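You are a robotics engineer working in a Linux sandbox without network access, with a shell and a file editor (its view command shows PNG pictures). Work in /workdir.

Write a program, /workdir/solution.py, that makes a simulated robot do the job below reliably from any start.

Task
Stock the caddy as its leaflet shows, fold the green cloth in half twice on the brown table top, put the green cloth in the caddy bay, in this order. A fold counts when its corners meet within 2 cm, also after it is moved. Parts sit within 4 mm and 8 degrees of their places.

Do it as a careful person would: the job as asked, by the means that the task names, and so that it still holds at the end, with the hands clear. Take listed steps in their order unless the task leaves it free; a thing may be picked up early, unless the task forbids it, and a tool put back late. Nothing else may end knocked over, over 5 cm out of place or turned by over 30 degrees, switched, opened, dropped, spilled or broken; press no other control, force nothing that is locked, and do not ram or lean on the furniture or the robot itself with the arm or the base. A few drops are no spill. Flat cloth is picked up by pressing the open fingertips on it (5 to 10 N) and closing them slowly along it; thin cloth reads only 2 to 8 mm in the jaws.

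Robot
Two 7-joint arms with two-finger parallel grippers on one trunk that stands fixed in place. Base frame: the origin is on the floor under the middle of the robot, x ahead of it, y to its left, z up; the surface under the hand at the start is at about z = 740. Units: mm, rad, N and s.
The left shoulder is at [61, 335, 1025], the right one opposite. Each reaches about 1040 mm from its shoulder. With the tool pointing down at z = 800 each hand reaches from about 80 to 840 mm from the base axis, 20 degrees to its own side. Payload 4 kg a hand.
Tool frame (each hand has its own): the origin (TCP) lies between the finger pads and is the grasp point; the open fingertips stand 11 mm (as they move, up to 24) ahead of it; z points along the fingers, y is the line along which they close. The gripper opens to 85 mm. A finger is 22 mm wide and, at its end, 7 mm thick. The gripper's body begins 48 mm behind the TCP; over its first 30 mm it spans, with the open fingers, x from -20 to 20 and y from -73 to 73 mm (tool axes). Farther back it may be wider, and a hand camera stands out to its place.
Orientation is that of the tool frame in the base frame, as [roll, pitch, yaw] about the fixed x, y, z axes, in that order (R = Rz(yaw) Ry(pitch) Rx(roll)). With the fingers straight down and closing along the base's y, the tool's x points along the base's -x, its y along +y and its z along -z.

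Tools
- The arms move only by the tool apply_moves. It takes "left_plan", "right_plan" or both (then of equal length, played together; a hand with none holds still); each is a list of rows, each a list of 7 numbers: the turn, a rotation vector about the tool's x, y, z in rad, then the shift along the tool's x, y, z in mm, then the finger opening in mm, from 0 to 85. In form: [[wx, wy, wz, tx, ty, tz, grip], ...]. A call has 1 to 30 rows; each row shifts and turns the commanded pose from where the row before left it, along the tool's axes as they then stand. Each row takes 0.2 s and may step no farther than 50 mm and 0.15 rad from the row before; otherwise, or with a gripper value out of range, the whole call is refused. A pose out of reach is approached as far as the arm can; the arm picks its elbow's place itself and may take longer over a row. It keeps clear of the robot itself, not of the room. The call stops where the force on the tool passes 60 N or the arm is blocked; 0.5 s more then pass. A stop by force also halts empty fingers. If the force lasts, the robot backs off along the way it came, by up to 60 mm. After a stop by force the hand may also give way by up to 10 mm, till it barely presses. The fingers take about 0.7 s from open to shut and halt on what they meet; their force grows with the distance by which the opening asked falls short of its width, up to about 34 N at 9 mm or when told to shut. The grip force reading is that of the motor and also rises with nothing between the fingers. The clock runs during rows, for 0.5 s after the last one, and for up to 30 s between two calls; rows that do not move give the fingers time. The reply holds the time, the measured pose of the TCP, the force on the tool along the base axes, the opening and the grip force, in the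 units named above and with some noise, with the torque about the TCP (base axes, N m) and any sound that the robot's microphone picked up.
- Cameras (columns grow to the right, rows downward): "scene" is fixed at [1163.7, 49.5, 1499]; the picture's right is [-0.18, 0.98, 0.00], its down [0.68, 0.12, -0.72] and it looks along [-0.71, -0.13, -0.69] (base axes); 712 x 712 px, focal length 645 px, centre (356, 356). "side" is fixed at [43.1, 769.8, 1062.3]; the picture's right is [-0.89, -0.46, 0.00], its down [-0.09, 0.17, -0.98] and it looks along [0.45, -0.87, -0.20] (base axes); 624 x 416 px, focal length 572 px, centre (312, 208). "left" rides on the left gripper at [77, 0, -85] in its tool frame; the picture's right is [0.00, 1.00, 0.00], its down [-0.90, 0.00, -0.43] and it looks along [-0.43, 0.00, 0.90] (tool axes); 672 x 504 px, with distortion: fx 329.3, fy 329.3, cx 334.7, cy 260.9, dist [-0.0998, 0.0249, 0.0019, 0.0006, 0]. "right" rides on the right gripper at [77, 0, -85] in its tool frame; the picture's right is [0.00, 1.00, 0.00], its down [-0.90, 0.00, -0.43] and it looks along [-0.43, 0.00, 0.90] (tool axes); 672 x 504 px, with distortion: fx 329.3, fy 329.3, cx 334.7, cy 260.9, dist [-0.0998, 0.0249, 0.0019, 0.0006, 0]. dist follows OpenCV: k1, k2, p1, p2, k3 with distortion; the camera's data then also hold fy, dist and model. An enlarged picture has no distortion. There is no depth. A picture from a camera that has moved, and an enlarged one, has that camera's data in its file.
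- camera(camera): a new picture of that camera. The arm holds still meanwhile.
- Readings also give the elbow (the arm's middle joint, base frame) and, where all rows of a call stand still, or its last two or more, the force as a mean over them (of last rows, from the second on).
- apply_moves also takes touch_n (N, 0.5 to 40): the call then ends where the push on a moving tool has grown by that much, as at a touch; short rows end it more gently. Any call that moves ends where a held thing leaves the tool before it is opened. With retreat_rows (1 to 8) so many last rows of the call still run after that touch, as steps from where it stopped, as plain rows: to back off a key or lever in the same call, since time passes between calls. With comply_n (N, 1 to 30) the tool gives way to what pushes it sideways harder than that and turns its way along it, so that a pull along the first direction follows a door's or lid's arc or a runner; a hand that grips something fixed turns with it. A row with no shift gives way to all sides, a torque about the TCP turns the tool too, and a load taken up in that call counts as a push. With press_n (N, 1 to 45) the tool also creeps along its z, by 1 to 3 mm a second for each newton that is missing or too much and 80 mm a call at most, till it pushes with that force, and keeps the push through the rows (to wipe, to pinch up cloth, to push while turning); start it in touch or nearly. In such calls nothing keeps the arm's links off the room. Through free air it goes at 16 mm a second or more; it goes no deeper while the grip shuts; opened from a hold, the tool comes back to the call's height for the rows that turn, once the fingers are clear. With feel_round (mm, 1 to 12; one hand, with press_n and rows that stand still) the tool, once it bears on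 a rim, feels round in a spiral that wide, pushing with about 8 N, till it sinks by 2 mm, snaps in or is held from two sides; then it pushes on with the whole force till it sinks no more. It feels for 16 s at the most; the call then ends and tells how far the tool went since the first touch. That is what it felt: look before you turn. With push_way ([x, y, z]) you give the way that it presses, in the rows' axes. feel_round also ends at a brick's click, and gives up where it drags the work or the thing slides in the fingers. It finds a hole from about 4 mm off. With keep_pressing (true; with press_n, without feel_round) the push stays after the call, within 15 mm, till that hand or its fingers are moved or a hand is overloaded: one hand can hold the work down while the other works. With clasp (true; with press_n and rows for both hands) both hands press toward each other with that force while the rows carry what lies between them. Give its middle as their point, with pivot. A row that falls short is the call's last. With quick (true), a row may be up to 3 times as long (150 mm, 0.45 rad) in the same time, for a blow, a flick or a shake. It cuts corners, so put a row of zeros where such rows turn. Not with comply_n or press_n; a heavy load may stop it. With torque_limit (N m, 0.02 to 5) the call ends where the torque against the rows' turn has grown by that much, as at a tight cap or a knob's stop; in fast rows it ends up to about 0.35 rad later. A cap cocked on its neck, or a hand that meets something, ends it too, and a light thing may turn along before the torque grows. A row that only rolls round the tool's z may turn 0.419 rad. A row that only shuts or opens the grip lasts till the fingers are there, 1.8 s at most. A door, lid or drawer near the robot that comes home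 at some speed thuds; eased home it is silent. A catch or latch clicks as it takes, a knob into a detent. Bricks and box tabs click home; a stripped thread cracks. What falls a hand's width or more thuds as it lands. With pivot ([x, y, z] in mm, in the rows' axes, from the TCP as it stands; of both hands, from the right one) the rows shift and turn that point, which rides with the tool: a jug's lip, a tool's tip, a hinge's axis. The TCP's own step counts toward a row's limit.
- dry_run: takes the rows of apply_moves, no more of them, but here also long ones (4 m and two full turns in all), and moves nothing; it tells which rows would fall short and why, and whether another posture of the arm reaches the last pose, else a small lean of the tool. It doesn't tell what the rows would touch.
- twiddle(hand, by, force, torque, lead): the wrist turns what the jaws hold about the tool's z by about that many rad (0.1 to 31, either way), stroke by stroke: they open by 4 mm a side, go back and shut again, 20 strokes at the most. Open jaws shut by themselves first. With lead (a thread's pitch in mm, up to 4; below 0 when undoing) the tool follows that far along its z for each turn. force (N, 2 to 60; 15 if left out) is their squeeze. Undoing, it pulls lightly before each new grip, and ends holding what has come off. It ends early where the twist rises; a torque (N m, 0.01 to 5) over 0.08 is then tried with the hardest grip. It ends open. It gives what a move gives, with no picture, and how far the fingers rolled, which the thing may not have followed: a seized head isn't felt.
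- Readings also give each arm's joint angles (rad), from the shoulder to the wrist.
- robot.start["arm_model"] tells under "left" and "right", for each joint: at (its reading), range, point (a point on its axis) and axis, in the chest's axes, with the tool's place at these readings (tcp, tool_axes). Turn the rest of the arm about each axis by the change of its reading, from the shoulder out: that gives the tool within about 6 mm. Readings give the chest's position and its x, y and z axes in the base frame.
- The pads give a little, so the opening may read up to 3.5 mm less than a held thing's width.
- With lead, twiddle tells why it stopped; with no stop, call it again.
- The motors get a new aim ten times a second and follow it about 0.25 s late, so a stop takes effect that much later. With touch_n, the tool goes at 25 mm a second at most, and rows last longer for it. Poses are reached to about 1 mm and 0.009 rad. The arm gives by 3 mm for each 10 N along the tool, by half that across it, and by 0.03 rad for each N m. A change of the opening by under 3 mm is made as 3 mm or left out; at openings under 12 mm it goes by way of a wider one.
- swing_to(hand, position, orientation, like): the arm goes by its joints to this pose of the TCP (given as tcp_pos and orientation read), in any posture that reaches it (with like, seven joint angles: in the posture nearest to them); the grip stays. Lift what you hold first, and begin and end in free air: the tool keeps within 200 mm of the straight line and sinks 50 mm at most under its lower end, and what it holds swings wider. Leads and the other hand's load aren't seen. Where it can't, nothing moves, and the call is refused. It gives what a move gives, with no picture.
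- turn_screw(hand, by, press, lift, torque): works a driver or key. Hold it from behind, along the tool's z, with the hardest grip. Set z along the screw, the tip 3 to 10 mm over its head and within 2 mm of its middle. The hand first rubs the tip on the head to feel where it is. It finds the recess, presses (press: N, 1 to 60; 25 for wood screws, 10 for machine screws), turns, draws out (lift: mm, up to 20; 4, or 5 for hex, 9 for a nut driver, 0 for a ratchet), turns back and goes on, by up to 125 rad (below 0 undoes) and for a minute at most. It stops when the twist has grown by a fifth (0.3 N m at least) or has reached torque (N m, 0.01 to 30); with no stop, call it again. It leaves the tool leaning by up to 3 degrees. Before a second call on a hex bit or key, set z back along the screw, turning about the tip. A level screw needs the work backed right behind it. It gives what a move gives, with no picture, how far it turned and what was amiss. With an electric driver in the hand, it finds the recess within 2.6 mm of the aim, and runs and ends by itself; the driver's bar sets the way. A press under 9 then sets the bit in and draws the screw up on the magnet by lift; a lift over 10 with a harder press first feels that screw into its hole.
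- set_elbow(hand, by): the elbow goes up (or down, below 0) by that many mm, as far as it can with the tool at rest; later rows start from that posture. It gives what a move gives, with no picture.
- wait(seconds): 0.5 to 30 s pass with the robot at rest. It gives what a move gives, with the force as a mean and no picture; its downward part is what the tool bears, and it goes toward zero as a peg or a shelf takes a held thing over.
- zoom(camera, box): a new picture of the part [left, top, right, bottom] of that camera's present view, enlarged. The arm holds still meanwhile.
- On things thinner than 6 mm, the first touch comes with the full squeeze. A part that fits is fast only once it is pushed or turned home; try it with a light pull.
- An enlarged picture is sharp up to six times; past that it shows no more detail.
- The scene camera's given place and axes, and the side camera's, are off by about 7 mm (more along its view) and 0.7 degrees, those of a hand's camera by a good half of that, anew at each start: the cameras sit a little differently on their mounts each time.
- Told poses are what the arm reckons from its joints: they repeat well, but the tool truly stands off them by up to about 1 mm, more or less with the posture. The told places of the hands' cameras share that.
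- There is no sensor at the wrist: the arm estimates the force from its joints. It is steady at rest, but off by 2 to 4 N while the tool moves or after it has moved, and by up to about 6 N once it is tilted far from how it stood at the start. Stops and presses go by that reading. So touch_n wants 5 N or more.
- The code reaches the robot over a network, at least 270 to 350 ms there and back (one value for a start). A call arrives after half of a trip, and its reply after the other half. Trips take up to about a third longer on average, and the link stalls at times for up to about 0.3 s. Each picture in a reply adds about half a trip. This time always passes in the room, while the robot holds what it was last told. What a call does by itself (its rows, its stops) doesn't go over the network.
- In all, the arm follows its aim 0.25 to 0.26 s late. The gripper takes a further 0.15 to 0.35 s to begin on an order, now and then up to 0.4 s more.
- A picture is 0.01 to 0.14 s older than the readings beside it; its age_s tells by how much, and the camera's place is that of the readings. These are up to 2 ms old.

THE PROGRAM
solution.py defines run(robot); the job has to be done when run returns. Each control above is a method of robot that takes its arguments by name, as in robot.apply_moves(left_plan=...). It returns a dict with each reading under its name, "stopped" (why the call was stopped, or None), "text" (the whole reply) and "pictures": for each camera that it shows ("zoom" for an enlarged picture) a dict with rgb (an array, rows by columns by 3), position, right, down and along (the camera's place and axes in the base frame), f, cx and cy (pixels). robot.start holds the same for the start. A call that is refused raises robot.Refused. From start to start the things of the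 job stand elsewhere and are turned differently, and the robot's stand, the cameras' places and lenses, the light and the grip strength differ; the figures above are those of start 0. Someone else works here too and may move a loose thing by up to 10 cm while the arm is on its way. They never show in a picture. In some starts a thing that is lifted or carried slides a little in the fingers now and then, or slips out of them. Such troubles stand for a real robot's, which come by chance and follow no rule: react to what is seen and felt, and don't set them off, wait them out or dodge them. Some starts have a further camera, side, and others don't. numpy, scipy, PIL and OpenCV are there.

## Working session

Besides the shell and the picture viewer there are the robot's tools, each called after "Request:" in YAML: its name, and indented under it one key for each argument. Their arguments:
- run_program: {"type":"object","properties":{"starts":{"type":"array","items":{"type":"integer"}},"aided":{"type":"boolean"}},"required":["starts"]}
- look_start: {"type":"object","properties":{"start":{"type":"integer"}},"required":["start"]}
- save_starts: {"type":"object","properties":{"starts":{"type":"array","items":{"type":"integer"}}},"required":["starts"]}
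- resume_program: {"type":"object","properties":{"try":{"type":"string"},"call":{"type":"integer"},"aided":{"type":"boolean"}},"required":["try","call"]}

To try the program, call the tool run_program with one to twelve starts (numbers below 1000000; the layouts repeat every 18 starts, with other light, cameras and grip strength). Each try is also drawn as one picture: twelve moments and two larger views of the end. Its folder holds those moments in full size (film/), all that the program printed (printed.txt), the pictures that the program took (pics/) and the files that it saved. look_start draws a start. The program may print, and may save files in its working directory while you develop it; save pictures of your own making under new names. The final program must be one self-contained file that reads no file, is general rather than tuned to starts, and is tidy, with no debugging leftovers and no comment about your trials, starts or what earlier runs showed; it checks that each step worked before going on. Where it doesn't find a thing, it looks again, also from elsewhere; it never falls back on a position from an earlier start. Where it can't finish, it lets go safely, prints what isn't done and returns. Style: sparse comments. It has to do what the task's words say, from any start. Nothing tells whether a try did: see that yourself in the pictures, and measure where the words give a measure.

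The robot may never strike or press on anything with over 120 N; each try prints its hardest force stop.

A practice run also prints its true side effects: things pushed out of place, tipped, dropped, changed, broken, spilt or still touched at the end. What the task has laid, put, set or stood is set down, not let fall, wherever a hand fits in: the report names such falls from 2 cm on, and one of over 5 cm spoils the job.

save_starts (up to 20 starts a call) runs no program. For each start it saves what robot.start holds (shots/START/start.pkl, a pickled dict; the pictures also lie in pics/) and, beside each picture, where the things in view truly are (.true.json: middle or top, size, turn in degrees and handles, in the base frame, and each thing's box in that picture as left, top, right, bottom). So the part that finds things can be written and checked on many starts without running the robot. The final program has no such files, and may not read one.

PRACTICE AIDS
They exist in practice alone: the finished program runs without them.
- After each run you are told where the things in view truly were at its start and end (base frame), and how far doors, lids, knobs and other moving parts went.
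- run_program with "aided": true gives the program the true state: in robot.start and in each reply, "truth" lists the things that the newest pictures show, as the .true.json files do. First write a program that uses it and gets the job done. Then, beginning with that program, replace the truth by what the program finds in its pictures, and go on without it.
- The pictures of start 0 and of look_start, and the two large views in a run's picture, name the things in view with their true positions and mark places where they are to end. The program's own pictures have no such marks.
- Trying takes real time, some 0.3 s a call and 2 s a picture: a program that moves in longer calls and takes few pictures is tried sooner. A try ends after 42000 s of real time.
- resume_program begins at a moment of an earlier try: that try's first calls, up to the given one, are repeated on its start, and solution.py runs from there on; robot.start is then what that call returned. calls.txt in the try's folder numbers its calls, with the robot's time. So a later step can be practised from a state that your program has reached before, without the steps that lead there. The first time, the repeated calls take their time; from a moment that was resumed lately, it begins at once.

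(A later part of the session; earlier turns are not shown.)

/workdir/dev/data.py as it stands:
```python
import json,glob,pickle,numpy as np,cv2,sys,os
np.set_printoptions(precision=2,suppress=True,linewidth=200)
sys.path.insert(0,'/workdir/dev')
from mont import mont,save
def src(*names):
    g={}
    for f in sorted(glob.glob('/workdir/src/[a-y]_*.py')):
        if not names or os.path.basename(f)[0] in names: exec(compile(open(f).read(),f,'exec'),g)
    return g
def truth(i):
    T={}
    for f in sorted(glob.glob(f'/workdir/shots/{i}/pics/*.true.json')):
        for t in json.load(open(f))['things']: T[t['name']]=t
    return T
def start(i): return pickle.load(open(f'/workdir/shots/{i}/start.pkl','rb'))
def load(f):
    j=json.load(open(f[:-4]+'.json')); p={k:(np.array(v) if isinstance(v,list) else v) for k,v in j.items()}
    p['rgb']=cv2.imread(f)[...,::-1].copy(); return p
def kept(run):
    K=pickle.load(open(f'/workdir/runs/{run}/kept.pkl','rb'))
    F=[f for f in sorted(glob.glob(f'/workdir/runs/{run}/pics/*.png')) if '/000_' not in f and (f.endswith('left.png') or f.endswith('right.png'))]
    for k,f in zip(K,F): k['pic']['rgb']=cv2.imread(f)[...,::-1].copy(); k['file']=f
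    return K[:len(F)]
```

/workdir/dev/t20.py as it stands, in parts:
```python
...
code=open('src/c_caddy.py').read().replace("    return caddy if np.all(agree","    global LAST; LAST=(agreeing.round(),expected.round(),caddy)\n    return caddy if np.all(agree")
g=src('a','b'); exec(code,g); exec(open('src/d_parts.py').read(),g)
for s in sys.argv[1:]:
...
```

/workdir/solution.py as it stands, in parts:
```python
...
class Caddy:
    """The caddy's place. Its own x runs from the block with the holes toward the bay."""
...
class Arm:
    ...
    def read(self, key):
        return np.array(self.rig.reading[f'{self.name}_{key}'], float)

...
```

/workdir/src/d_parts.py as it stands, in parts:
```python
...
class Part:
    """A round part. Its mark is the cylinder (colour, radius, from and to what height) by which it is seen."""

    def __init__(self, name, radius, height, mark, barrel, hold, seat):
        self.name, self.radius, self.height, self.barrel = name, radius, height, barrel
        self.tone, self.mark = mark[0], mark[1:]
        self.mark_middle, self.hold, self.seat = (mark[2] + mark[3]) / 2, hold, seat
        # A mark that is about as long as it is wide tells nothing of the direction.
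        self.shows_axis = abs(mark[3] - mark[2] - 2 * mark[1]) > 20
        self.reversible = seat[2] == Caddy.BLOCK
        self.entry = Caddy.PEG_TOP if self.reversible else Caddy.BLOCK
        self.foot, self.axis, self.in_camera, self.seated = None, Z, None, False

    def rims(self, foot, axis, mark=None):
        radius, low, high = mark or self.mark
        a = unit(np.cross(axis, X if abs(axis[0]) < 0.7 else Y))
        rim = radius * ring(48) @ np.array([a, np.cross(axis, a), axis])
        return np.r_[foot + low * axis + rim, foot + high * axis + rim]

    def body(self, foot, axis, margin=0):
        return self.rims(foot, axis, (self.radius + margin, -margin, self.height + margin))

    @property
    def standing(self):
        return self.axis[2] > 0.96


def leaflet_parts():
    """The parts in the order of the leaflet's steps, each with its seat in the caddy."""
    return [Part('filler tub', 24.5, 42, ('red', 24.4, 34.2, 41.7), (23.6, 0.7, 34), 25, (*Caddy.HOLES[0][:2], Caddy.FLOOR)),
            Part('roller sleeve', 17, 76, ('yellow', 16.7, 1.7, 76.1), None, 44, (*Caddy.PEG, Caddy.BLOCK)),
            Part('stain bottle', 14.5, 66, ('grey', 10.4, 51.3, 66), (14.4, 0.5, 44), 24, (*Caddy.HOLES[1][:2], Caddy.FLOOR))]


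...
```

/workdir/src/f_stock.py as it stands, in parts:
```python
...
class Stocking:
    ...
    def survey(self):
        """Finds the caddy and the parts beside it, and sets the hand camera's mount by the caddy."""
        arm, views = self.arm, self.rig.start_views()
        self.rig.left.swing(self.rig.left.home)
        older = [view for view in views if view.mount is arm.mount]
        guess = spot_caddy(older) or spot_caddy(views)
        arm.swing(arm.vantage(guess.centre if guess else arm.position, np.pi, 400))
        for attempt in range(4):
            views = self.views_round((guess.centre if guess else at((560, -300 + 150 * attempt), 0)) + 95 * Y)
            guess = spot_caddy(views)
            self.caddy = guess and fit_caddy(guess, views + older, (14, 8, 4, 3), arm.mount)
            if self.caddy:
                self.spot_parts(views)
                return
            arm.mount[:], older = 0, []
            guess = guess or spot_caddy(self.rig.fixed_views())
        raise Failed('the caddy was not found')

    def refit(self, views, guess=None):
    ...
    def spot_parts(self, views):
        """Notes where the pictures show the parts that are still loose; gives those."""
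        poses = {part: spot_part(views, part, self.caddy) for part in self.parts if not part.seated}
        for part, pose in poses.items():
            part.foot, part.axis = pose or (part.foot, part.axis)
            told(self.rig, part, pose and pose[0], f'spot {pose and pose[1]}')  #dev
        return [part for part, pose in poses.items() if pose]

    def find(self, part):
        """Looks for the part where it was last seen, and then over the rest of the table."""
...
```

```bash
cd /workdir; cat src/g_fold.py src/d_sheet.py
```

```text
# ---------------------------------------------------------------- folding

def edgewise(turn, pitch, skew, roll=0):
    """Axes of a hand that points along `turn` and down by `pitch`, with one finger over the other."""
    return (rotation(turn * Z) @ rotation(pitch * Y) @ rotation(-roll * X) @ rotation(skew * Z)
            @ rotation(-np.pi / 2 * Y) @ attitude(-np.pi / 2))


class Folding:
    """Folds the cloth with its free edges toward the table's front edge, where a finger gets under all layers.

    `away` and `left` are the table's axes; `origin` lies on the front edge, in line with the caddy's left side."""
    SLANT, INSET = 0.17, 40

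    def __init__(self, rig, stocking):
        self.rig, self.stocking = rig, stocking
        self.origin, self.away, self.left, self.turn = None, X, Y, 0.0
        self.place, self.two_layers = None, None

    def point(self, away, left, z):
        return at(self.origin + away * self.away + left * self.left, z)

    def own(self, points):
        return (points - self.origin) @ rotation(self.turn * Z)

    def note_edge(self, point, normal):
        self.away, self.left, self.turn = normal, np.cross(Z, normal), angle_of(normal)
        corners = [self.stocking.caddy.point(*np.multiply(Caddy.HALF, s), 0) for s in product((-1, 1), repeat=2)]
        self.origin = at(point, 0) + self.left * max((corner - point) @ self.left for corner in corners)

    def find(self, height):
        """Brings the left camera over the cloth and gives its picture."""
        arm = self.rig.left
        places = [at((600, y), TABLE) for y in (150, 400, -100)]
        if self.place is None:
            self.place = spot_cloth(self.rig.fixed_views())
        if arm.grip < 85:
            arm.go(dict(grip=85))
        for _ in range(6):
            place = places[0] if self.place is None else self.place
            view = arm.look_at(place, self.turn + np.pi, height)
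            self.place = spot_cloth([view])
            if self.place is None:
                places.append(places.pop(0))
            elif dist(self.place, place) < 45:
                return view
        raise Failed('the cloth was not found')

    def survey(self):
        """Pictures of the flat cloth from three sides set the left camera's mount. Gives a Sheet and the corners."""
        arm, view = self.rig.left, self.find(470)
        sheet = Sheet(view, self.place)
        views = [arm.look_at(sheet.centre, sheet.turn() + k * np.pi / 2, 470) for k in (1, 3)]
        corners = calibrate_on_cloth([sheet] + [Sheet(v, self.place) for v in views], arm.mount)
        if corners is not None and AIDED(self.rig): note('cloth', (corners - true_corners(self.rig))[:, :2].ravel(), arm.mount * [1, 1, 1, 57, 57, 57])  #dev
        edge = front_edge([view, *views], self.place)
        if corners is None or edge is None:
            raise Mishap("the flat cloth and the table's edge could not be measured")
        self.note_edge(*edge)
        return Sheet(view, self.place), corners

    def measure(self, layers):
        """The folded cloth's outline and corners, once it is seen to have the size that so many layers make."""
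        for height in (320, 360, 420):
            sheet = Sheet(self.find(height), self.place, TABLE + 4)
            corners = sheet.corners(self.turn)
            note('seen', layers, sheet.area, self.own(corners)[:, :2].ravel())  #dev
            if np.isfinite(corners).all() and 0.85 < sheet.area * layers / CLOTH.prod() < 1.25:
                return sheet, corners
        raise Failed(f'the cloth does not lie in {layers} even layers')

    def retried(self, step, tries=4):
        """Runs a step that takes hold of the cloth; after a mishap it lets go and begins it again."""
        for left_over in reversed(range(tries)):
            try:
                return step(left_over)
            except Mishap as mishap:
                note('MISHAP', mishap); self.rig.fixed_views()  #dev
                if not left_over:
                    raise
                self.rig.withdraw()

    def pinch(self, arms, opening, force, still=None):
        """Presses the open fingertips on the cloth and closes them along it; the finger toward `still` stays put."""
        self.rig.play({arm: [[0] * 6 + [opening]] * 3 for arm in arms}, press_n=force)
        widths = [*np.linspace(opening, 12, int((opening - 12) / 6) + 2), 0]
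        plans = {}
        for arm in arms:
            side = 0 if still is None else np.sign(arm.axes[:, 1] @ still)
            plans[arm] = [[0, 0, 0, 0, side * (a - b) / 2, tip_reach(a) - tip_reach(b) - 0.01, b]
                          for a, b in zip(widths, widths[1:])] + [[0] * 7] * 3
        self.rig.play(plans, press_n=force)
        for a in arms: note('pinch', a.name, a.position, 'F', a.read('contact_force'), 'w', a.width, a.read('finger_force'))  #dev
        self.rig.play({arm: [[0, 0, 0, 0, 0, -force, 0]] for arm in arms})

    def check_held(self, arms):
        if min(arm.width for arm in arms) < 1.2:
            raise Mishap('the cloth is not in the jaws')

    def slide(self, start, turn, end, end_turn, layers):
        """Presses the left hand's open fingertips on the cloth and slides it over the table."""
        arm = self.rig.left
        arm.fly(at(start, 830), turn + np.pi, grip=85)
        arm.go(dict(tip=at(start, 760)), dict(tip=at(start, TABLE + layers + 0.5)), step=20)
        self.rig.play({arm: [[0] * 6 + [85]] * 3}, press_n=5)
        note('  slide', end - start, 'z', arm.position[2], arm.read('contact_force'))  #dev
        arm.go(dict(to=at(end, arm.position[2]), yaw=end_turn + np.pi), step=6, turn=0.03, rest=2, press_n=5)
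        note('  slid', arm.position - end, arm.read('contact_force'))  #dev
        self.rig.play({arm: [[0, 0, 0, 0, 0, -8, 85]]})
        arm.go(dict(by=60 * Z), step=20)

    def bring_near(self):
        """Draws the flat cloth toward the robot if it lies far out, which also pulls out rucks. Gives the survey."""
        sheet, corners = self.survey()
        spot = (2 * corners[0] + corners[3]) / 3 + 35 * self.away
        room = self.own(spot)[0] - 60
        if room < 25 or self.rig.right.reaches(at(corners[:2].mean(0) + 40 * self.left, 800), -np.pi / 2):
            return sheet, corners
        self.slide(spot, self.turn, spot - room * self.away, self.turn, 1)
        gaps(self.rig, 'drawn')  #dev
        self.place = self.place - room * self.away
        return self.survey()

    def take_middle(self, _):
        """Both hands pinch the middle line. Gives their poses for laying it down, and where the strip will lie."""
        rig, left, right = self.rig, self.rig.left, self.rig.right
        sheet, corners = self.bring_near()
        across, sides = unit(corners[2:].mean(0) - corners[:2].mean(0)), {left: 1, right: -1}
        middle = corners.mean(0)
        grips = {arm: sheet.edge(middle, s * across) - 32 * s * across for arm, s in sides.items()}
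        crease, half = self.point(137, 250 - 137 * self.SLANT, 0), dist(*grips.values()) / 2
        turn = self.turn - self.SLANT
        inward, along = heading(turn), heading(turn + np.pi / 2)
        out = next((out for out in np.arange(0, 0.6, 0.1)
                    if right.reaches(at(grips[right], 800), -np.pi / 2, -out * across)
                    and right.reaches(at(crease - half * along, 800), -np.pi / 2, 0.25 * inward - out * along)), 0.6)
        outs = {left: 0, right: out}
        note('plan', out, crease)  #dev
        for arm in sides:
            lean = -outs[arm] * across
            arm.fly(arm.pulled_in(at(grips[arm], 860) + 100 * lean, lean), angle_of(-across), lean, grip=40)
        if not all(sheet.unmoved(arm.look(), grips[arm], 170) for arm in sides):
            raise Mishap('the cloth is not where it was')
        rig.go({arm: [dict(tip=at(grips[arm], z + 11 * outs[arm])) for z in (770, 745)] for arm in sides})
        self.pinch(sides, 40, 7)
        self.check_held(sides)
        rig.go({arm: [dict(by=28 * Z)] for arm in sides}, step=25)
        self.check_held(sides)
        path = ((215, 900), (215, 890), (170, 868), (135, 852), (66, 793), (0, 744))
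        return {arm: [dict(tip=at(crease - short * inward + s * (half - 11 * outs[arm]) * along, z),
                           yaw=turn - np.pi / 2, lean=0.25 * inward - outs[arm] * along) for short, z in path]
                for arm, s in sides.items()}, crease - 76 * inward

    def first_fold(self):
        """Lifts the middle line till the halves hang together, and lays them down, drawing away from the robot."""
        rig = self.rig
        rig.right.park()
        paths, self.place = self.retried(self.take_middle)
        rig.go(paths, step=20)
        rig.go({arm: [dict(grip=25)] for arm in paths})
        inward = heading(self.turn - self.SLANT)
        rig.go({arm: [dict(by=35 * Z + 12 * inward), dict(by=60 * Z - 25 * inward)] for arm in paths}, step=35)
        gaps(rig, 'fold1')  #dev
        rig.right.park()
        self.measure(2)

    def bring_out(self, layers, inset, slant, least, most):
        """Slides the folded cloth till its near edge stands out over the table's by `least` to `most`.

        This is measured `inset` from its left end (below 0: from its right). Gives the outline, corners and point."""
        for _ in range(6):
            sheet, corners = self.measure(layers)
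            askew = wrap(sheet.turn() - self.turn + slant, np.pi / 2)
            turn = self.turn - slant + askew
            inward, along = heading(turn), heading(turn + np.pi / 2)
            point = sheet.edge(corners[3 if inset > 0 else 0] + 40 * inward - inset * along, -inward)
            overhang = -self.own(point)[0]
            note('  overhang', round(overhang, 1), round(askew, 2))  #dev
            if least < overhang < most and abs(askew) < 0.13:
                return sheet, corners, point
            lever = max(46, overhang + 20) * inward - np.sign(inset) * 41 * along
            shift = (overhang - (least + most) / 2) * self.away
            self.slide(point + lever, turn, point + shift + rotation(-askew * Z) @ lever, turn - askew, layers)
            gaps(self.rig, 'pushed')  #dev
            self.place = self.place + shift
        raise Failed("the cloth could not be slid over the table's edge")

    def clamp(self, sheet, point, turn, skew):
        """The right hand scoops up the edge that stands out here and shuts on it. Gives the fingertips' place."""
        arm, side = self.rig.right, self.own(point)[1]
        axes = edgewise(turn, 0.45, skew)
        tip = self.point(-1.5 - 11 * abs(axes[:, 0] @ self.away), side, 745.5)

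        def lower_finger(back, z, pitch, grip):
            up = rotation(turn * Z) @ rotation(pitch * Y) @ Z
            return dict(tip=at(tip - back * self.away, z) + grip / 2 * up, axes=edgewise(turn, pitch, skew), grip=grip)

        arm.fly(arm.pulled_in(at(tip - 30 * self.away, CRUISE + 30)), turn - np.pi / 2, grip=85)
        if not sheet.unmoved(arm.look(), point, 110):
            raise Mishap('the cloth is not where it was')
        arm.go(lower_finger(50, 765, 0.85, 85), lower_finger(43, 704, 0.58, 85))
        arm.go(lower_finger(8, 704, 0.45, 85), step=12)
        arm.look()  #dev
        # The finger keeps off the table's lip until it has risen past it.
        arm.go(lower_finger(7, 714, 0.45, 85), lower_finger(3, 720, 0.45, 85),
               *[lower_finger(2, 743 - 0.45 * max(grip - 30, 0), 0.45, grip) for grip in range(78, 11, -6)],
               dict(tip=tip, grip=0), rest=5)
        note('  jaws', arm.width, arm.read('finger_force'), arm.read('contact_force'), arm.position + 24 * arm.axes[:, 2] - tip, AIDED(self.rig) and self.own(true_corners(self.rig))[:, :2].ravel(), self.own(tip))  #dev
        gaps(self.rig, 'clamped'); arm.look()  #dev
        self.check_held([arm])
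        return tip

    def take_end(self, _):
        """The right hand clamps the strip's two right corners, the left pinches that end. Gives their way across."""
        left, right, inset = self.rig.left, self.rig.right, 41
        sheet, corners, point = self.bring_out(2, -24, self.SLANT, 12, 38)
        across, middle = unit(corners[3] - corners[0]), (corners[0] + corners[3]) / 2
        inward = np.cross(across, Z)
        turn, skew = angle_of(inward), -0.42 if corners[3][1] < 230 else -0.55
        crease = sheet.edge(corners[0] + 60 * across + 20 * inward, inward)
        held = sheet.edge(crease - 20 * inward + 100 * across, -across) + inset * across
        start = held - (inset + 21) / 2 * across
        left.fly(at(start + 40 * inward + 240 * across, 930), turn + np.pi, grip=inset + 21)
        tip = self.clamp(sheet, point, turn, skew)
        self.two_layers = min(right.width, 2.8)
        left.go(dict(to=at(start, 830)), dict(tip=at(start, 749), lean=-0.04 * across))
        self.pinch([left], inset + 21, 10, across)
        left.look()  #dev
        self.check_held([left, right])
        self.place = corners[3] + 76 * inward - 91 * across
        paths = {left: [], right: []}
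        arc = ((0.05, 27, -0.05, 0.25), (0.225, 82, 0, 0.9), (0.425, 118, 0, 1.5), (0.575, 118, 0.24, 2),
               (0.8, 75, 0.48, 2.6), (0.96, 27, 0.6, 3), (1, 14, 0.6, np.pi))
        for share, z, lean, roll in arc:
            # The top layers settle a little toward the robot, and the pinched end a little short.
            shifts = [share * ((2 * (middle - p) @ across + extra) * across + 5 * inward)
                      for p, extra in ((held, 15), (tip, -5))]
            paths[left].append(dict(tip=at(held + shifts[0], 743 + z), lean=lean * across))
            paths[right].append(dict(tip=at(tip + shifts[1], 745 + 1.12 * z),
                                     axes=edgewise(turn, 0.45 + 0.2 * np.sin(roll), skew, roll)))
        return paths, turn

    def second_fold(self):
        """Turns the strip's right end over onto its left end."""
        rig, left, right = self.rig, self.rig.left, self.rig.right
        paths, turn = self.retried(self.take_end)
        across = heading(turn + np.pi / 2)
        rig.go(paths, step=20)
        gaps(rig, 'down')  #dev
        left.go(dict(grip=20))
        left.go(dict(by=35 * across + 15 * Z), dict(by=10 * across + 100 * Z), step=15)
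        right.go(dict(grip=16, by=2 * Z), rest=2)
        right.go(dict(by=-38 * right.axes[:, 2]), step=10)
        gaps(rig, 'fold2'); right.look()  #dev
        up = self.point(-10, 70 - self.origin[1], 880)
        right.go(dict(by=60 * Z),
                 *[dict(tip=up, axes=edgewise(turn, 1.35 - 0.17 * k, 0, 0.7 * k)) for k in (3, 2, 1, 0)])
        right.park()
        self.measure(4)

    def take_pile(self, left_over):
        """The right hand clamps all four layers near the corners. Gives the fingertips' place and the hand's skew."""
        arm, more = self.rig.right, 3 * (3 - left_over)
        sheet, _, point = self.bring_out(4, self.INSET, 0, 21 + more, 31 + more)
        self.rig.left.park()
        skew = np.arcsin(max(point[1] - 170, self.stocking.caddy.bay[0] - self.INSET - 570, 0) / 334)
        tip = self.clamp(sheet, point, self.turn, skew)
        if left_over and not 1.3 < arm.width - self.two_layers < 5:
            raise Mishap('the four layers are not flat in the jaws')
        return tip, skew

    def stow(self):
        """Lets the pile hang from its free edges, turns it along the bay, and draws it in over the right wall."""
        arm, length, high = self.rig.right, 127, 252 - 0.75 * self.INSET
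        rig = self.rig  #dev
        tip, skew = self.retried(self.take_pile)
        side = self.own(tip)[1]
        flap(rig, 'clamp')  #dev

        def hold(tip, tilt, turn):
            return dict(tip=tip, axes=edgewise(turn, np.pi / 2 - tilt, skew))

        def over_bay(left, z, tilt, share):
            caddy = self.stocking.caddy
            along = wrap(caddy.pose[2], np.pi)
            return hold(caddy.bay + rotation(along * Z) @ [share * (81 - self.INSET), left, z], tilt, along - np.pi / 2)

        arm.go(*[hold(self.point(0.9 * length * (1 - np.cos(a)), side, 746 + (length + 5) * np.sin(a)),
                      min(1.65 - a, 1.1), self.turn) for a in np.linspace(0.2, 1.5, 6)], step=20)
        start, entry = self.point(0.85 * length, side, Caddy.FLOOR + high), over_bay(170, high, 0.1, 0.3)
        arm.go(hold(start + 0.1 * (entry['tip'] - start), 0.1, self.turn), step=20, rest=3)
        gaps(rig, 'hung'); flap(rig, 'hung')  #dev
        arm.go(entry, step=25, turn=0.1, rest=3)
        arm.go(over_bay(-122, high, 0.1, 0.3), step=25, rest=3)
        self.check_held([arm])
        self.stocking.follow([arm.look()])
        gaps(rig, 'over'); flap(rig, 'over'); peek(rig, self.stocking.caddy.bay + 100 * Z, 190)  #dev
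        path = ((-122, high, 0.1, 0.3), (-122, 160, 0.1, 0.3), (-90, 125, 0.25, 0.5), (-50, 95, 0.45, 0.7),
                (0, 63, 0.55, 0.9), (45, 32, 0.55, 1), (length - 88, 14, 0.55, 1))
        arm.go(*[over_bay(*p) for p in path], step=15)
        gaps(rig, 'laid'); flap(rig, 'laid'); note('  force', arm.read('contact_force')); peek(rig, self.stocking.caddy.bay + 100 * Z, 190)  #dev
        arm.go(dict(grip=22), rest=2)
        arm.go(dict(by=-35 * arm.axes[:, 2]), dict(by=10 * Y + 70 * Z), step=12)
        gaps(rig, 'bay')  #dev
        arm.go(dict(grip=85))
        self.check_stowed()

    def check_stowed(self):
        caddy = self.stocking.caddy
        sheet = Sheet(self.rig.right.look_at(caddy.bay, np.pi, 320), caddy.bay, Caddy.FLOOR + 8)
        own = caddy.own(sheet.points) - caddy.own(caddy.bay)
        inside = (abs(own[:, :2]) < np.add([(Caddy.BAY[1] - Caddy.BAY[0]) / 2, Caddy.BAY[2]], 5)).all(1).mean()
        note('inbay', sheet.area, round(inside, 3), own.min(0), own.max(0))  #dev
        if inside < 0.95 or not 0.7 < 4 * sheet.area / CLOTH.prod() < 1.25:
            raise Failed('the cloth does not lie neatly in the bay')
# ---------------------------------------------------------------- the cloth

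CLOTH = np.array([305.0, 365.0])


def disc(radius):
    return cv2.getStructuringElement(cv2.MORPH_ELLIPSE, (2 * radius + 1,) * 2)


def largest(mask):
    """The mask's largest patch, without holes."""
    contours = cv2.findContours(mask.astype(np.uint8), cv2.RETR_EXTERNAL, cv2.CHAIN_APPROX_NONE)[0]
    patch = np.zeros(mask.shape, np.uint8)
    return cv2.drawContours(patch, [max(contours, key=cv2.contourArea)], -1, 1, -1) if contours else patch


def spot_cloth(views):
    """The middle of the green that the pictures show on the table, or None."""
    cells = grid((280, -600), (1000, 750), 4, TABLE)
    green = sum(v.sample(cells, v.tone('green')) * v.shows(cells) for v in views) > 0.5
    patch = cells[largest(cv2.morphologyEx(green.astype(np.uint8), cv2.MORPH_CLOSE, disc(2))) > 0]
    return patch.mean(0) if len(patch) > 300 else None


class Sheet:
    """The cloth's outline in one picture, laid on the height z: a point for each square millimetre."""

    def __init__(self, view, around, z=TABLE + 1.5):
        cells = grid(around - 380, around + 380, 1, z)
        shown = view.shows(cells)
        green = (view.sample(cells, view.tone('green')) > 0.5) & shown
        green = largest(cv2.morphologyEx(cv2.morphologyEx(green.astype(np.uint8), cv2.MORPH_CLOSE, disc(5)),
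                                         cv2.MORPH_OPEN, disc(2)))
        if green.sum() < 3000:
            raise Mishap('the cloth is not in view')
        # A pale stripe may run along the edge; it is less red than the table.
        red, near = view.sample(cells, view.hues[0]), cv2.dilate(green, disc(6)) > 0
        table = np.percentile(red[(cv2.dilate(green, disc(14)) > 0) & ~near & shown], 70)
        pale = (red < table - 0.17) & (view.sample(cells, view.hues[1]) < 0.05) & near & shown
        self.view, self.cells, self.mask = view, cells, largest(pale | (green > 0))
        self.points = cells[self.mask > 0]
        self.centre, self.area = self.points.mean(0), len(self.points)

    def edge(self, origin, way):
        """Where the line from the origin along `way` leaves the cloth."""
        offsets = self.points - origin
        along = (offsets @ way)[abs(offsets @ np.cross(Z, way)) < 8]
        if len(along) < 200:
            raise Mishap('the cloth lies oddly')
        return origin + way * (np.sort(along)[-48:].mean() + 1.5)

    def unmoved(self, view, near, radius):
        """Whether a later picture shows the outline still in its place round that point."""
        close = (np.linalg.norm((self.cells - near)[..., :2], axis=-1) < radius) & view.shows(self.cells)
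        green = view.sample(self.cells, view.tone('green'))
        inner, outer = (change(self.mask, disc(8)) != change(self.mask, disc(20)) for change in (cv2.erode, cv2.dilate))
        note('  unmoved', (inner & close).sum(), green[inner & close].mean(), green[outer & close].mean())  #dev
        return green[inner & close].sum() > 0.8 * (inner & close).sum() > 400 and green[outer & close].mean() < 0.1

    def turn(self):
        """The direction of the sides that run most nearly away from the robot."""
        return wrap(np.radians(cv2.minAreaRect(self.points[:, :2].astype(np.float32))[2]), np.pi / 2)

    def corners(self, turn):
        """Near right, far right, far left and near left; NaN for one that is hidden."""
        found = []
        for way in (heading(turn + np.pi / 4 * k) for k in (-3, -1, 1, 3)):
            corner = self.points[np.argpartition(self.points @ way, -100)[-100:]].mean(0) + 6 * way
            found.append(corner if self.view.shows(corner + 9 * ring(8)).all() else np.full(3, np.nan))
        return np.array(found)


def sound_corners(corners):
    """The flat cloth's corners, with one that is hidden or rucked up rebuilt from the rest. None if they don't fit."""
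    sides = np.roll(corners, -1, 0) - corners
    misfit = np.nan_to_num(abs(np.linalg.norm(sides, axis=1) - np.tile(CLOTH, 2)), nan=99)
    if np.all(misfit < 9):
        return corners
    loose = [k for k in range(4) if misfit[k - 3] < 9 and misfit[k - 2] < 9]
    if not loose:
        return None
    k, corners = min(loose, key=lambda k: abs(sides[k - 3] @ sides[k - 2])), corners.copy()
    corners[k] = corners[k - 1] + corners[k - 3] - corners[k - 2]
    return corners


def calibrate_on_cloth(sheets, mount):
    """Sets the camera's `mount` so that its pictures of the flat cloth agree. Gives the corners, or None."""
    turn = sheets[0].turn()
    rays = [s.view.local(s.corners(turn)) for s in sheets]

    def lifted(x):
        seen = np.array([s.view.lift(r, TABLE + 1.5, x) for s, r in zip(sheets, rays)])
        return seen, np.nansum(seen, 0) / np.where(np.isfinite(seen).any(0), np.isfinite(seen).sum(0), np.nan)

    def misses(x):
        seen, corners = lifted(x)
        sides = np.linalg.norm(corners - np.roll(corners, -1, 0), axis=1) - np.tile(CLOTH, 2)
        return np.nan_to_num(np.r_[(seen - corners)[..., :2].ravel(), sides, x / MOUNT_SPREAD * 0.7])

    x = least_squares(misses, mount, loss='soft_l1', x_scale=MOUNT_SPREAD).x
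    fit = least_squares(misses, x, loss='cauchy', x_scale=MOUNT_SPREAD)
    seen, corners = lifted(fit.x)
    if (np.linalg.norm(seen - corners, axis=-1) < 3).sum() < 8:
        return None
    mount[:] = fit.x
    return sound_corners(corners)


def front_edge(views, cloth):
    """The table's edge between the cloth and the robot, a line that all views show: a point on it, and its normal."""
    best = (0, None, None)
    for turn in np.arange(-0.12, 0.121, 0.006):
        cells = at(cloth, 0) + grid((-380, -200), (-100, 200), 1, TABLE)[:, ::5] @ rotation(turn * Z).T
        scores = []
        for view in views:
            shades, shown = view.sample(cells, view.shades), view.shows(cells)
            brown = (view.sample(cells, view.hues[0]) > 0.08)[4:] & shown[4:] & shown[:-4]
            change = np.minimum(np.linalg.norm(shades[4:] - shades[:-4], axis=-1), 20)
            scores.append((change * brown).mean(1))
        score = np.prod(scores, 0)
        k = np.argmax(score)
        if score[k] > best[0]:
            near = slice(max(k - 4, 0), k + 5)
            best = (score[k], np.average(cells[2:-2, 40][near], 0, score[near]), heading(turn))
    note('  edge', round(best[0] ** (1 / 3), 1), best[1], best[2] * 57)  #dev
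    return best[1:] if best[0] > 5 ** len(views) else None
```

```bash
cd /workdir; python3 - <<'E'
import re
p='src/f_stock.py'; s=open(p).read()
s=s.replace("""                self.spot_parts(views)
                return
            arm.mount""","""                self.spot_parts(views)
                for part in self.parts:
                    if part.foot is None:
                        self.find(part)
                return
            arm.mount""")
open(p,'w').write(s)
p='src/d_parts.py'; s=open(p).read()
s=s.replace('''    """A round part. Its mark is the cylinder (colour, radius, from and to what height) by which it is seen."""
''','''    """A round part. Its mark is the cylinder (colour, radius, from and to what height) by which it is seen.

    Its barrel (radius, from and to what height) is the plain cylinder under the mark, if there is one."""
''')
s=s.replace('''    return [Part('filler tub', 24.5, 42, ('red', 24.4, 34.2, 41.7), (23.6, 0.7, 34), 25, (*Caddy.HOLES[0][:2], Caddy.FLOOR)),
            Part('roller sleeve', 17, 76, ('yellow', 16.7, 1.7, 76.1), None, 44, (*Caddy.PEG, Caddy.BLOCK)),
            Part('stain bottle', 14.5, 66, ('grey', 10.4, 51.3, 66), (14.4, 0.5, 44), 24, (*Caddy.HOLES[1][:2], Caddy.FLOOR))]
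''','''    wide, narrow = ((x, y, Caddy.FLOOR) for x, y, _ in Caddy.HOLES)
    return [Part('filler tub', 24.5, 42, ('red', 24.4, 34.2, 41.7), (23.6, 0.7, 34), 25, wide),
            Part('roller sleeve', 17, 76, ('yellow', 16.7, 1.7, 76.1), None, 44, (*Caddy.PEG, Caddy.BLOCK)),
            Part('stain bottle', 14.5, 66, ('grey', 10.4, 51.3, 66), (14.4, 0.5, 44), 24, narrow)]
''')
open(p,'w').write(s)
E
cat dev/final.sh; bash dev/final.sh; python3 dev/lint.py solution.py; awk 'length>120{print FILENAME": "FNR": "length}' solution.py; wc solution.py; md5sum solution.py
```

```text
#!/bin/bash
cd /workdir; cat src/[a-y]_*.py | grep -v '#dev$' | sed 's/except Mishap as mishap:/except Mishap:/' > ${1:-solution.py}; python3 -m pyflakes ${1:-solution.py}; python3 -c "compile(open('${1:-solution.py}').read(),'s','exec')"; wc -l ${1:-solution.py}
1520 solution.py
unused def run
 1520  9761 77802 solution.py
ceaadef832d6307e5519064ebb31bf5b  solution.py
python3.13: No module named pyflakes
```

```bash
cd /workdir; cp solution.py dev/final_042.py; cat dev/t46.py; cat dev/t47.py
```

```text
import sys,re,ast; sys.path.insert(0,'dev')
from data import *
np.set_printoptions(precision=0,suppress=True,linewidth=220)
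for pat in sys.argv[1:]:
  for r in sorted(glob.glob(f'runs/{pat}_*')):
    try: K=pickle.load(open(r+'/kept.pkl','rb'))
    except Exception: continue
    L=open(r+'/log.txt').read(); var=re.search(r'VAR.*',L); var=var[0][4:60] if var else ''
    m1=re.search(r'fold1 (\[\[.*?\]\])',L); m2=re.search(r'fold2 (\[\[.*?\]\])',L)
    if not m2: print(r[5:],var,'no fold2'); continue
    C1=np.array(ast.literal_eval(m1[1]),float); C=np.array(ast.literal_eval(m2[1]),float)
    ac=(C1[2:].mean(0)-C1[:2].mean(0)); ac[2]=0; ac/=np.linalg.norm(ac); A=np.array([np.cross(ac,[0,0,1]),ac,[0,0,1]]).T
    E=np.array(K[-1]['truth']['green cloth']['own_corners']); Ab=np.array([[0,-1,0],[1,0,0],[0,0,1]]).T
    def rep(C,A):
        D=(C-C[2:].mean(0))@A
        return f"top{(D[:2].mean(0))} 1-0{D[1]-D[0]} 2-3{D[2]-D[3]} max {max(np.linalg.norm(a-b) for a in C for b in C):.0f}"
    print(r[5:8],r[-3:],var,'|',rep(C,A),'|',rep(E,Ab))
print(K[-1]['truth']['green cloth'])
import sys; sys.path.insert(0,'dev')
from data import *
g=src(); g['note']=lambda *a:None; globals().update(g)
ims=[];lab=[]
for r in sorted(glob.glob(f'runs/{sys.argv[1]}_*')):
    v=View(load(sorted(glob.glob(r+'/pics/*right.png'))[-1]),None,85)
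    cells=grid((300,-600),(900,0),3,752); gr=largest((v.sample(cells,v.tone('green'))*v.shows(cells))>0.5); M=cells[gr>0].mean(0)
    a,b=np.meshgrid(np.arange(120,-120,-0.55),np.arange(120,-120,-0.55),indexing='ij')
    im=v.sample(at(M,752)-a[...,None]*Y+b[...,None]*X).astype(np.uint8).copy()
    cv2.line(im,(5,425),(41,425),(255,255,0),2)
    ims.append(im); lab.append(r[-3:])
save('dev/a.png',mont(ims,4,1,lab))
```

Request:
run_program:
  starts: [364,365,366,367,368,369,370,371,372,373,374,375]

```text
start 364: the program ran to its end; ended at 355 s after 163 calls; force stops 0; side effects: none; picture: runs/042_start364/film.png
truly, at the start (base frame, mm): blue caddy middle [513.0, -364.0, 773.0], turned -91.0 degrees; filler tub middle [706.0, -125.0, 761.0], turned 80.0 degrees; roller sleeve middle [653.0, -205.0, 778.0], turned -27.0 degrees; stain bottle middle [496.0, -170.0, 773.0], turned 81.0 degrees; green cloth middle [586.0, 98.0, 741.0], its own corners [[415.0, -83.0, 741.0], [719.0, -98.0, 741.0], [746.0, 266.0, 741.0], [441.0, 281.0, 741.0]], 100% lying open; brown table top top [680.0, 175.0, 740.0], turned -90.0 degrees; caddy bay top [548.0, -364.0, 746.0], turned -91.0 degrees; white mailer right inner wall middle [490.0, 337.0, 741.0], turned to 0.0 degrees (shut 90.0, open 0.0)
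truly, at the end (base frame, mm): blue caddy middle [513.0, -364.0, 773.0], turned -91.0 degrees; filler tub middle [387.0, -302.0, 767.0], turned 31.0 degrees; roller sleeve middle [386.0, -367.0, 800.0], turned -162.0 degrees; stain bottle middle [385.0, -425.0, 779.0], turned 178.0 degrees; green cloth middle [567.0, -378.0, 757.0], its own corners [[629.0, -287.0, 750.0], [620.0, -294.0, 752.0], [632.0, -292.0, 747.0], [624.0, -292.0, 749.0]], 23% lying open; brown table top top [680.0, 175.0, 740.0], turned -90.0 degrees; caddy bay top [548.0, -364.0, 746.0], turned -91.0 degrees; white mailer front wall middle [404.0, 520.0, 741.0], turned to 0.0 degrees (shut 90.0, open 0.0); white mailer right front ear middle [405.0, 410.0, 741.0], turned to -0.0 degrees (shut 90.0, open 0.0); white mailer middle [490.0, 520.0, 741.0], turned -90.0 degrees; white mailer right outer wall middle [490.0, 402.0, 741.0], turned to -0.0 degrees (shut 90.0, open 0.0); white mailer right wall top middle [490.0, 369.0, 741.0], turned to 0.0 degrees (shut 90.0, open 0.0); white mailer right inner wall middle [490.0, 337.0, 741.0], turned to 0.0 degrees (shut 90.0, open 0.0); white mailer back wall middle [576.0, 520.0, 741.0], turned to -0.0 degrees (shut 90.0, open 0.0); white mailer right back ear middle [575.0, 410.0, 741.0], turned to 0.0 degrees (shut 90.0, open 0.0); white mailer lid middle [660.0, 520.0, 741.0], turned to -0.0 degrees (shut 90.0, open 0.0)
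truly, parts that move: white mailer right inner wall turns from 90 (shut) to 0 (open) degrees: 0 at the start, 0 to 0 on the way, 0 at the end; white mailer front wall turns from 90 (shut) to 0 (open) degrees: 0 at the start, 0 to 0 on the way, 0 at the end; white mailer right front ear turns from 90 (shut) to 0 (open) degrees: -0 at the start, -0 to -0 on the way, -0 at the end; white mailer right outer wall turns from 90 (shut) to 0 (open) degrees: -0 at the start, -0 to -0 on the way, -0 at the end; white mailer right wall top turns from 90 (shut) to 0 (open) degrees: 0 at the start, 0 to 0 on the way, 0 at the end; white mailer back wall turns from 90 (shut) to 0 (open) degrees: -0 at the start, -0 to -0 on the way, -0 at the end; white mailer right back ear turns from 90 (shut) to 0 (open) degrees: 0 at the start, 0 to 0 on the way, 0 at the end; white mailer lid turns from 90 (shut) to 0 (open) degrees: -0 at the start, -0 to -0 on the way, -0 at the end

start 365: the program ran to its end; ended at 303 s after 132 calls; force stops 0; side effects: none; picture: runs/042_start365/film.png
truly, at the start (base frame, mm): blue caddy middle [610.0, -221.0, 773.0], turned -94.0 degrees; filler tub middle [632.0, -48.0, 761.0], turned -83.0 degrees; roller sleeve middle [514.0, -35.0, 778.0], turned -174.0 degrees; stain bottle middle [711.0, -20.0, 773.0], turned -94.0 degrees; green cloth middle [572.0, 241.0, 741.0], its own corners [[412.0, 51.0, 741.0], [717.0, 53.0, 741.0], [723.0, 418.0, 741.0], [418.0, 415.0, 741.0]], 100% lying open; brown table top top [730.0, 325.0, 740.0], turned -90.0 degrees; caddy bay top [645.0, -223.0, 746.0], turned -94.0 degrees
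truly, at the end (base frame, mm): blue caddy middle [612.0, -221.0, 773.0], turned -94.0 degrees; filler tub middle [489.0, -153.0, 767.0], turned -142.0 degrees; roller sleeve middle [484.0, -219.0, 800.0], turned 175.0 degrees; stain bottle middle [481.0, -275.0, 779.0], turned -38.0 degrees; green cloth middle [655.0, -233.0, 752.0], its own corners [[734.0, -153.0, 749.0], [727.0, -158.0, 752.0], [734.0, -149.0, 747.0], [728.0, -149.0, 749.0]], 27% lying open; brown table top top [730.0, 325.0, 740.0], turned -90.0 degrees; caddy bay top [647.0, -223.0, 746.0], turned -94.0 degrees; white mailer right front ear middle [455.0, 560.0, 741.0], turned to -0.0 degrees (shut 90.0, open 0.0); white mailer right inner wall middle [540.0, 487.0, 741.0], turned to 0.0 degrees (shut 90.0, open 0.0); white mailer right wall top middle [540.0, 519.0, 741.0], turned to 0.0 degrees (shut 90.0, open 0.0); white mailer right outer wall middle [540.0, 552.0, 741.0], turned to -0.0 degrees (shut 90.0, open 0.0); white mailer front wall middle [454.0, 670.0, 741.0], turned to 0.0 degrees (shut 90.0, open 0.0); white mailer middle [540.0, 670.0, 741.0], turned -90.0 degrees; white mailer right back ear middle [624.0, 560.0, 741.0], turned to 0.0 degrees (shut 90.0, open 0.0); white mailer left front ear middle [455.0, 780.0, 741.0], turned to -0.0 degrees (shut 90.0, open 0.0); white mailer back wall middle [626.0, 670.0, 741.0], turned to -0.0 degrees (shut 90.0, open 0.0)
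truly, parts that move: white mailer right front ear turns from 90 (shut) to 0 (open) degrees: -0 at the start, -0 to -0 on the way, -0 at the end; white mailer right inner wall turns from 90 (shut) to 0 (open) degrees: 0 at the start, 0 to 0 on the way, 0 at the end; white mailer right wall top turns from 90 (shut) to 0 (open) degrees: 0 at the start, 0 to 0 on the way, 0 at the end; white mailer right outer wall turns from 90 (shut) to 0 (open) degrees: -0 at the start, -0 to -0 on the way, -0 at the end; white mailer front wall turns from 90 (shut) to 0 (open) degrees: 0 at the start, 0 to 0 on the way, 0 at the end; white mailer right back ear turns from 90 (shut) to 0 (open) degrees: 0 at the start, 0 to 0 on the way, 0 at the end; white mailer left front ear turns from 90 (shut) to 0 (open) degrees: -0 at the start, -0 to -0 on the way, -0 at the end; white mailer back wall turns from 90 (shut) to 0 (open) degrees: -0 at the start, -0 to -0 on the way, -0 at the end

start 366: the program ran to its end; ended at 300 s after 131 calls; force stops 0; side effects: none; picture: runs/042_start366/film.png
truly, at the start (base frame, mm): blue caddy middle [521.0, -358.0, 773.0], turned -84.0 degrees; filler tub middle [379.0, -185.0, 761.0], turned -3.0 degrees; roller sleeve middle [668.0, -193.0, 778.0], turned 33.0 degrees; stain bottle middle [540.0, -196.0, 773.0], turned -97.0 degrees; green cloth middle [527.0, 93.0, 741.0], its own corners [[371.0, -101.0, 741.0], [676.0, -91.0, 741.0], [672.0, 273.0, 741.0], [368.0, 263.0, 741.0]], 100% lying open; brown table top top [680.0, 175.0, 740.0], turned -90.0 degrees; caddy bay top [556.0, -354.0, 746.0], turned -84.0 degrees; white mailer right inner wall middle [490.0, 337.0, 741.0], turned to 0.0 degrees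 (shut 90.0, open 0.0); white mailer right wall top middle [490.0, 369.0, 741.0], turned to 0.0 degrees (shut 90.0, open 0.0); white mailer right outer wall middle [490.0, 402.0, 741.0], turned to -0.0 degrees (shut 90.0, open 0.0); white mailer right front ear middle [405.0, 410.0, 741.0], turned to -0.0 degrees (shut 90.0, open 0.0); white mailer right back ear middle [575.0, 410.0, 741.0], turned to 0.0 degrees (shut 90.0, open 0.0)
truly, at the end (base frame, mm): blue caddy middle [521.0, -358.0, 773.0], turned -84.0 degrees; filler tub middle [388.0, -314.0, 767.0], turned -49.0 degrees; roller sleeve middle [396.0, -378.0, 800.0], turned -109.0 degrees; stain bottle middle [402.0, -435.0, 779.0], turned -16.0 degrees; green cloth middle [572.0, -364.0, 755.0], its own corners [[628.0, -267.0, 750.0], [623.0, -274.0, 752.0], [630.0, -270.0, 747.0], [623.0, -271.0, 748.0]], 25% lying open; brown table top top [680.0, 175.0, 740.0], turned -90.0 degrees; caddy bay top [556.0, -354.0, 746.0], turned -84.0 degrees; white mailer front wall middle [404.0, 520.0, 741.0], turned to 0.0 degrees (shut 90.0, open 0.0); white mailer right front ear middle [405.0, 410.0, 741.0], turned to -0.0 degrees (shut 90.0, open 0.0); white mailer middle [490.0, 520.0, 741.0], turned -90.0 degrees; white mailer right outer wall middle [490.0, 402.0, 741.0], turned to -0.0 degrees (shut 90.0, open 0.0); white mailer left front ear middle [405.0, 630.0, 741.0], turned to -0.0 degrees (shut 90.0, open 0.0); white mailer right wall top middle [490.0, 369.0, 741.0], turned to 0.0 degrees (shut 90.0, open 0.0); white mailer right inner wall middle [490.0, 337.0, 741.0], turned to 0.0 degrees (shut 90.0, open 0.0); white mailer left outer wall middle [490.0, 638.0, 741.0], turned to -0.0 degrees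 (shut 90.0, open 0.0); white mailer back wall middle [576.0, 520.0, 741.0], turned to -0.0 degrees (shut 90.0, open 0.0)
truly, parts that move: white mailer right inner wall turns from 90 (shut) to 0 (open) degrees: 0 at the start, 0 to 0 on the way, 0 at the end; white mailer right wall top turns from 90 (shut) to 0 (open) degrees: 0 at the start, 0 to 0 on the way, 0 at the end; white mailer right outer wall turns from 90 (shut) to 0 (open) degrees: -0 at the start, -0 to -0 on the way, -0 at the end; white mailer right front ear turns from 90 (shut) to 0 (open) degrees: -0 at the start, -0 to -0 on the way, -0 at the end; white mailer right back ear turns from 90 (shut) to 0 (open) degrees: 0 at the start, 0 to 0 on the way, 0 at the end; white mailer front wall turns from 90 (shut) to 0 (open) degrees: 0 at the start, 0 to 0 on the way, 0 at the end; white mailer left front ear turns from 90 (shut) to 0 (open) degrees: -0 at the start, -0 to -0 on the way, -0 at the end; white mailer left outer wall turns from 90 (shut) to 0 (open) degrees: -0 at the start, -0 to -0 on the way, -0 at the end

start 367: the program ran to its end; ended at 298 s after 131 calls; force stops 0; side effects: none; picture: runs/042_start367/film.png
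truly, at the start (base frame, mm): blue caddy middle [538.0, -224.0, 773.0], turned -89.0 degrees; filler tub middle [614.0, -35.0, 761.0], turned -85.0 degrees; roller sleeve middle [734.0, -25.0, 778.0], turned 23.0 degrees; stain bottle middle [514.0, -86.0, 773.0], turned -84.0 degrees; green cloth middle [544.0, 197.0, 741.0], its own corners [[389.0, 3.0, 741.0], [694.0, 13.0, 741.0], [690.0, 377.0, 741.0], [386.0, 368.0, 741.0]], 100% lying open; brown table top top [680.0, 325.0, 740.0], turned -90.0 degrees; caddy bay top [573.0, -223.0, 746.0], turned -89.0 degrees; leaflet middle [873.0, 107.0, 873.0], turned -91.0 degrees; white mailer right inner wall middle [490.0, 487.0, 741.0], turned to 0.0 degrees (shut 90.0, open 0.0); white mailer right wall top middle [490.0, 519.0, 741.0], turned to 0.0 degrees (shut 90.0, open 0.0)
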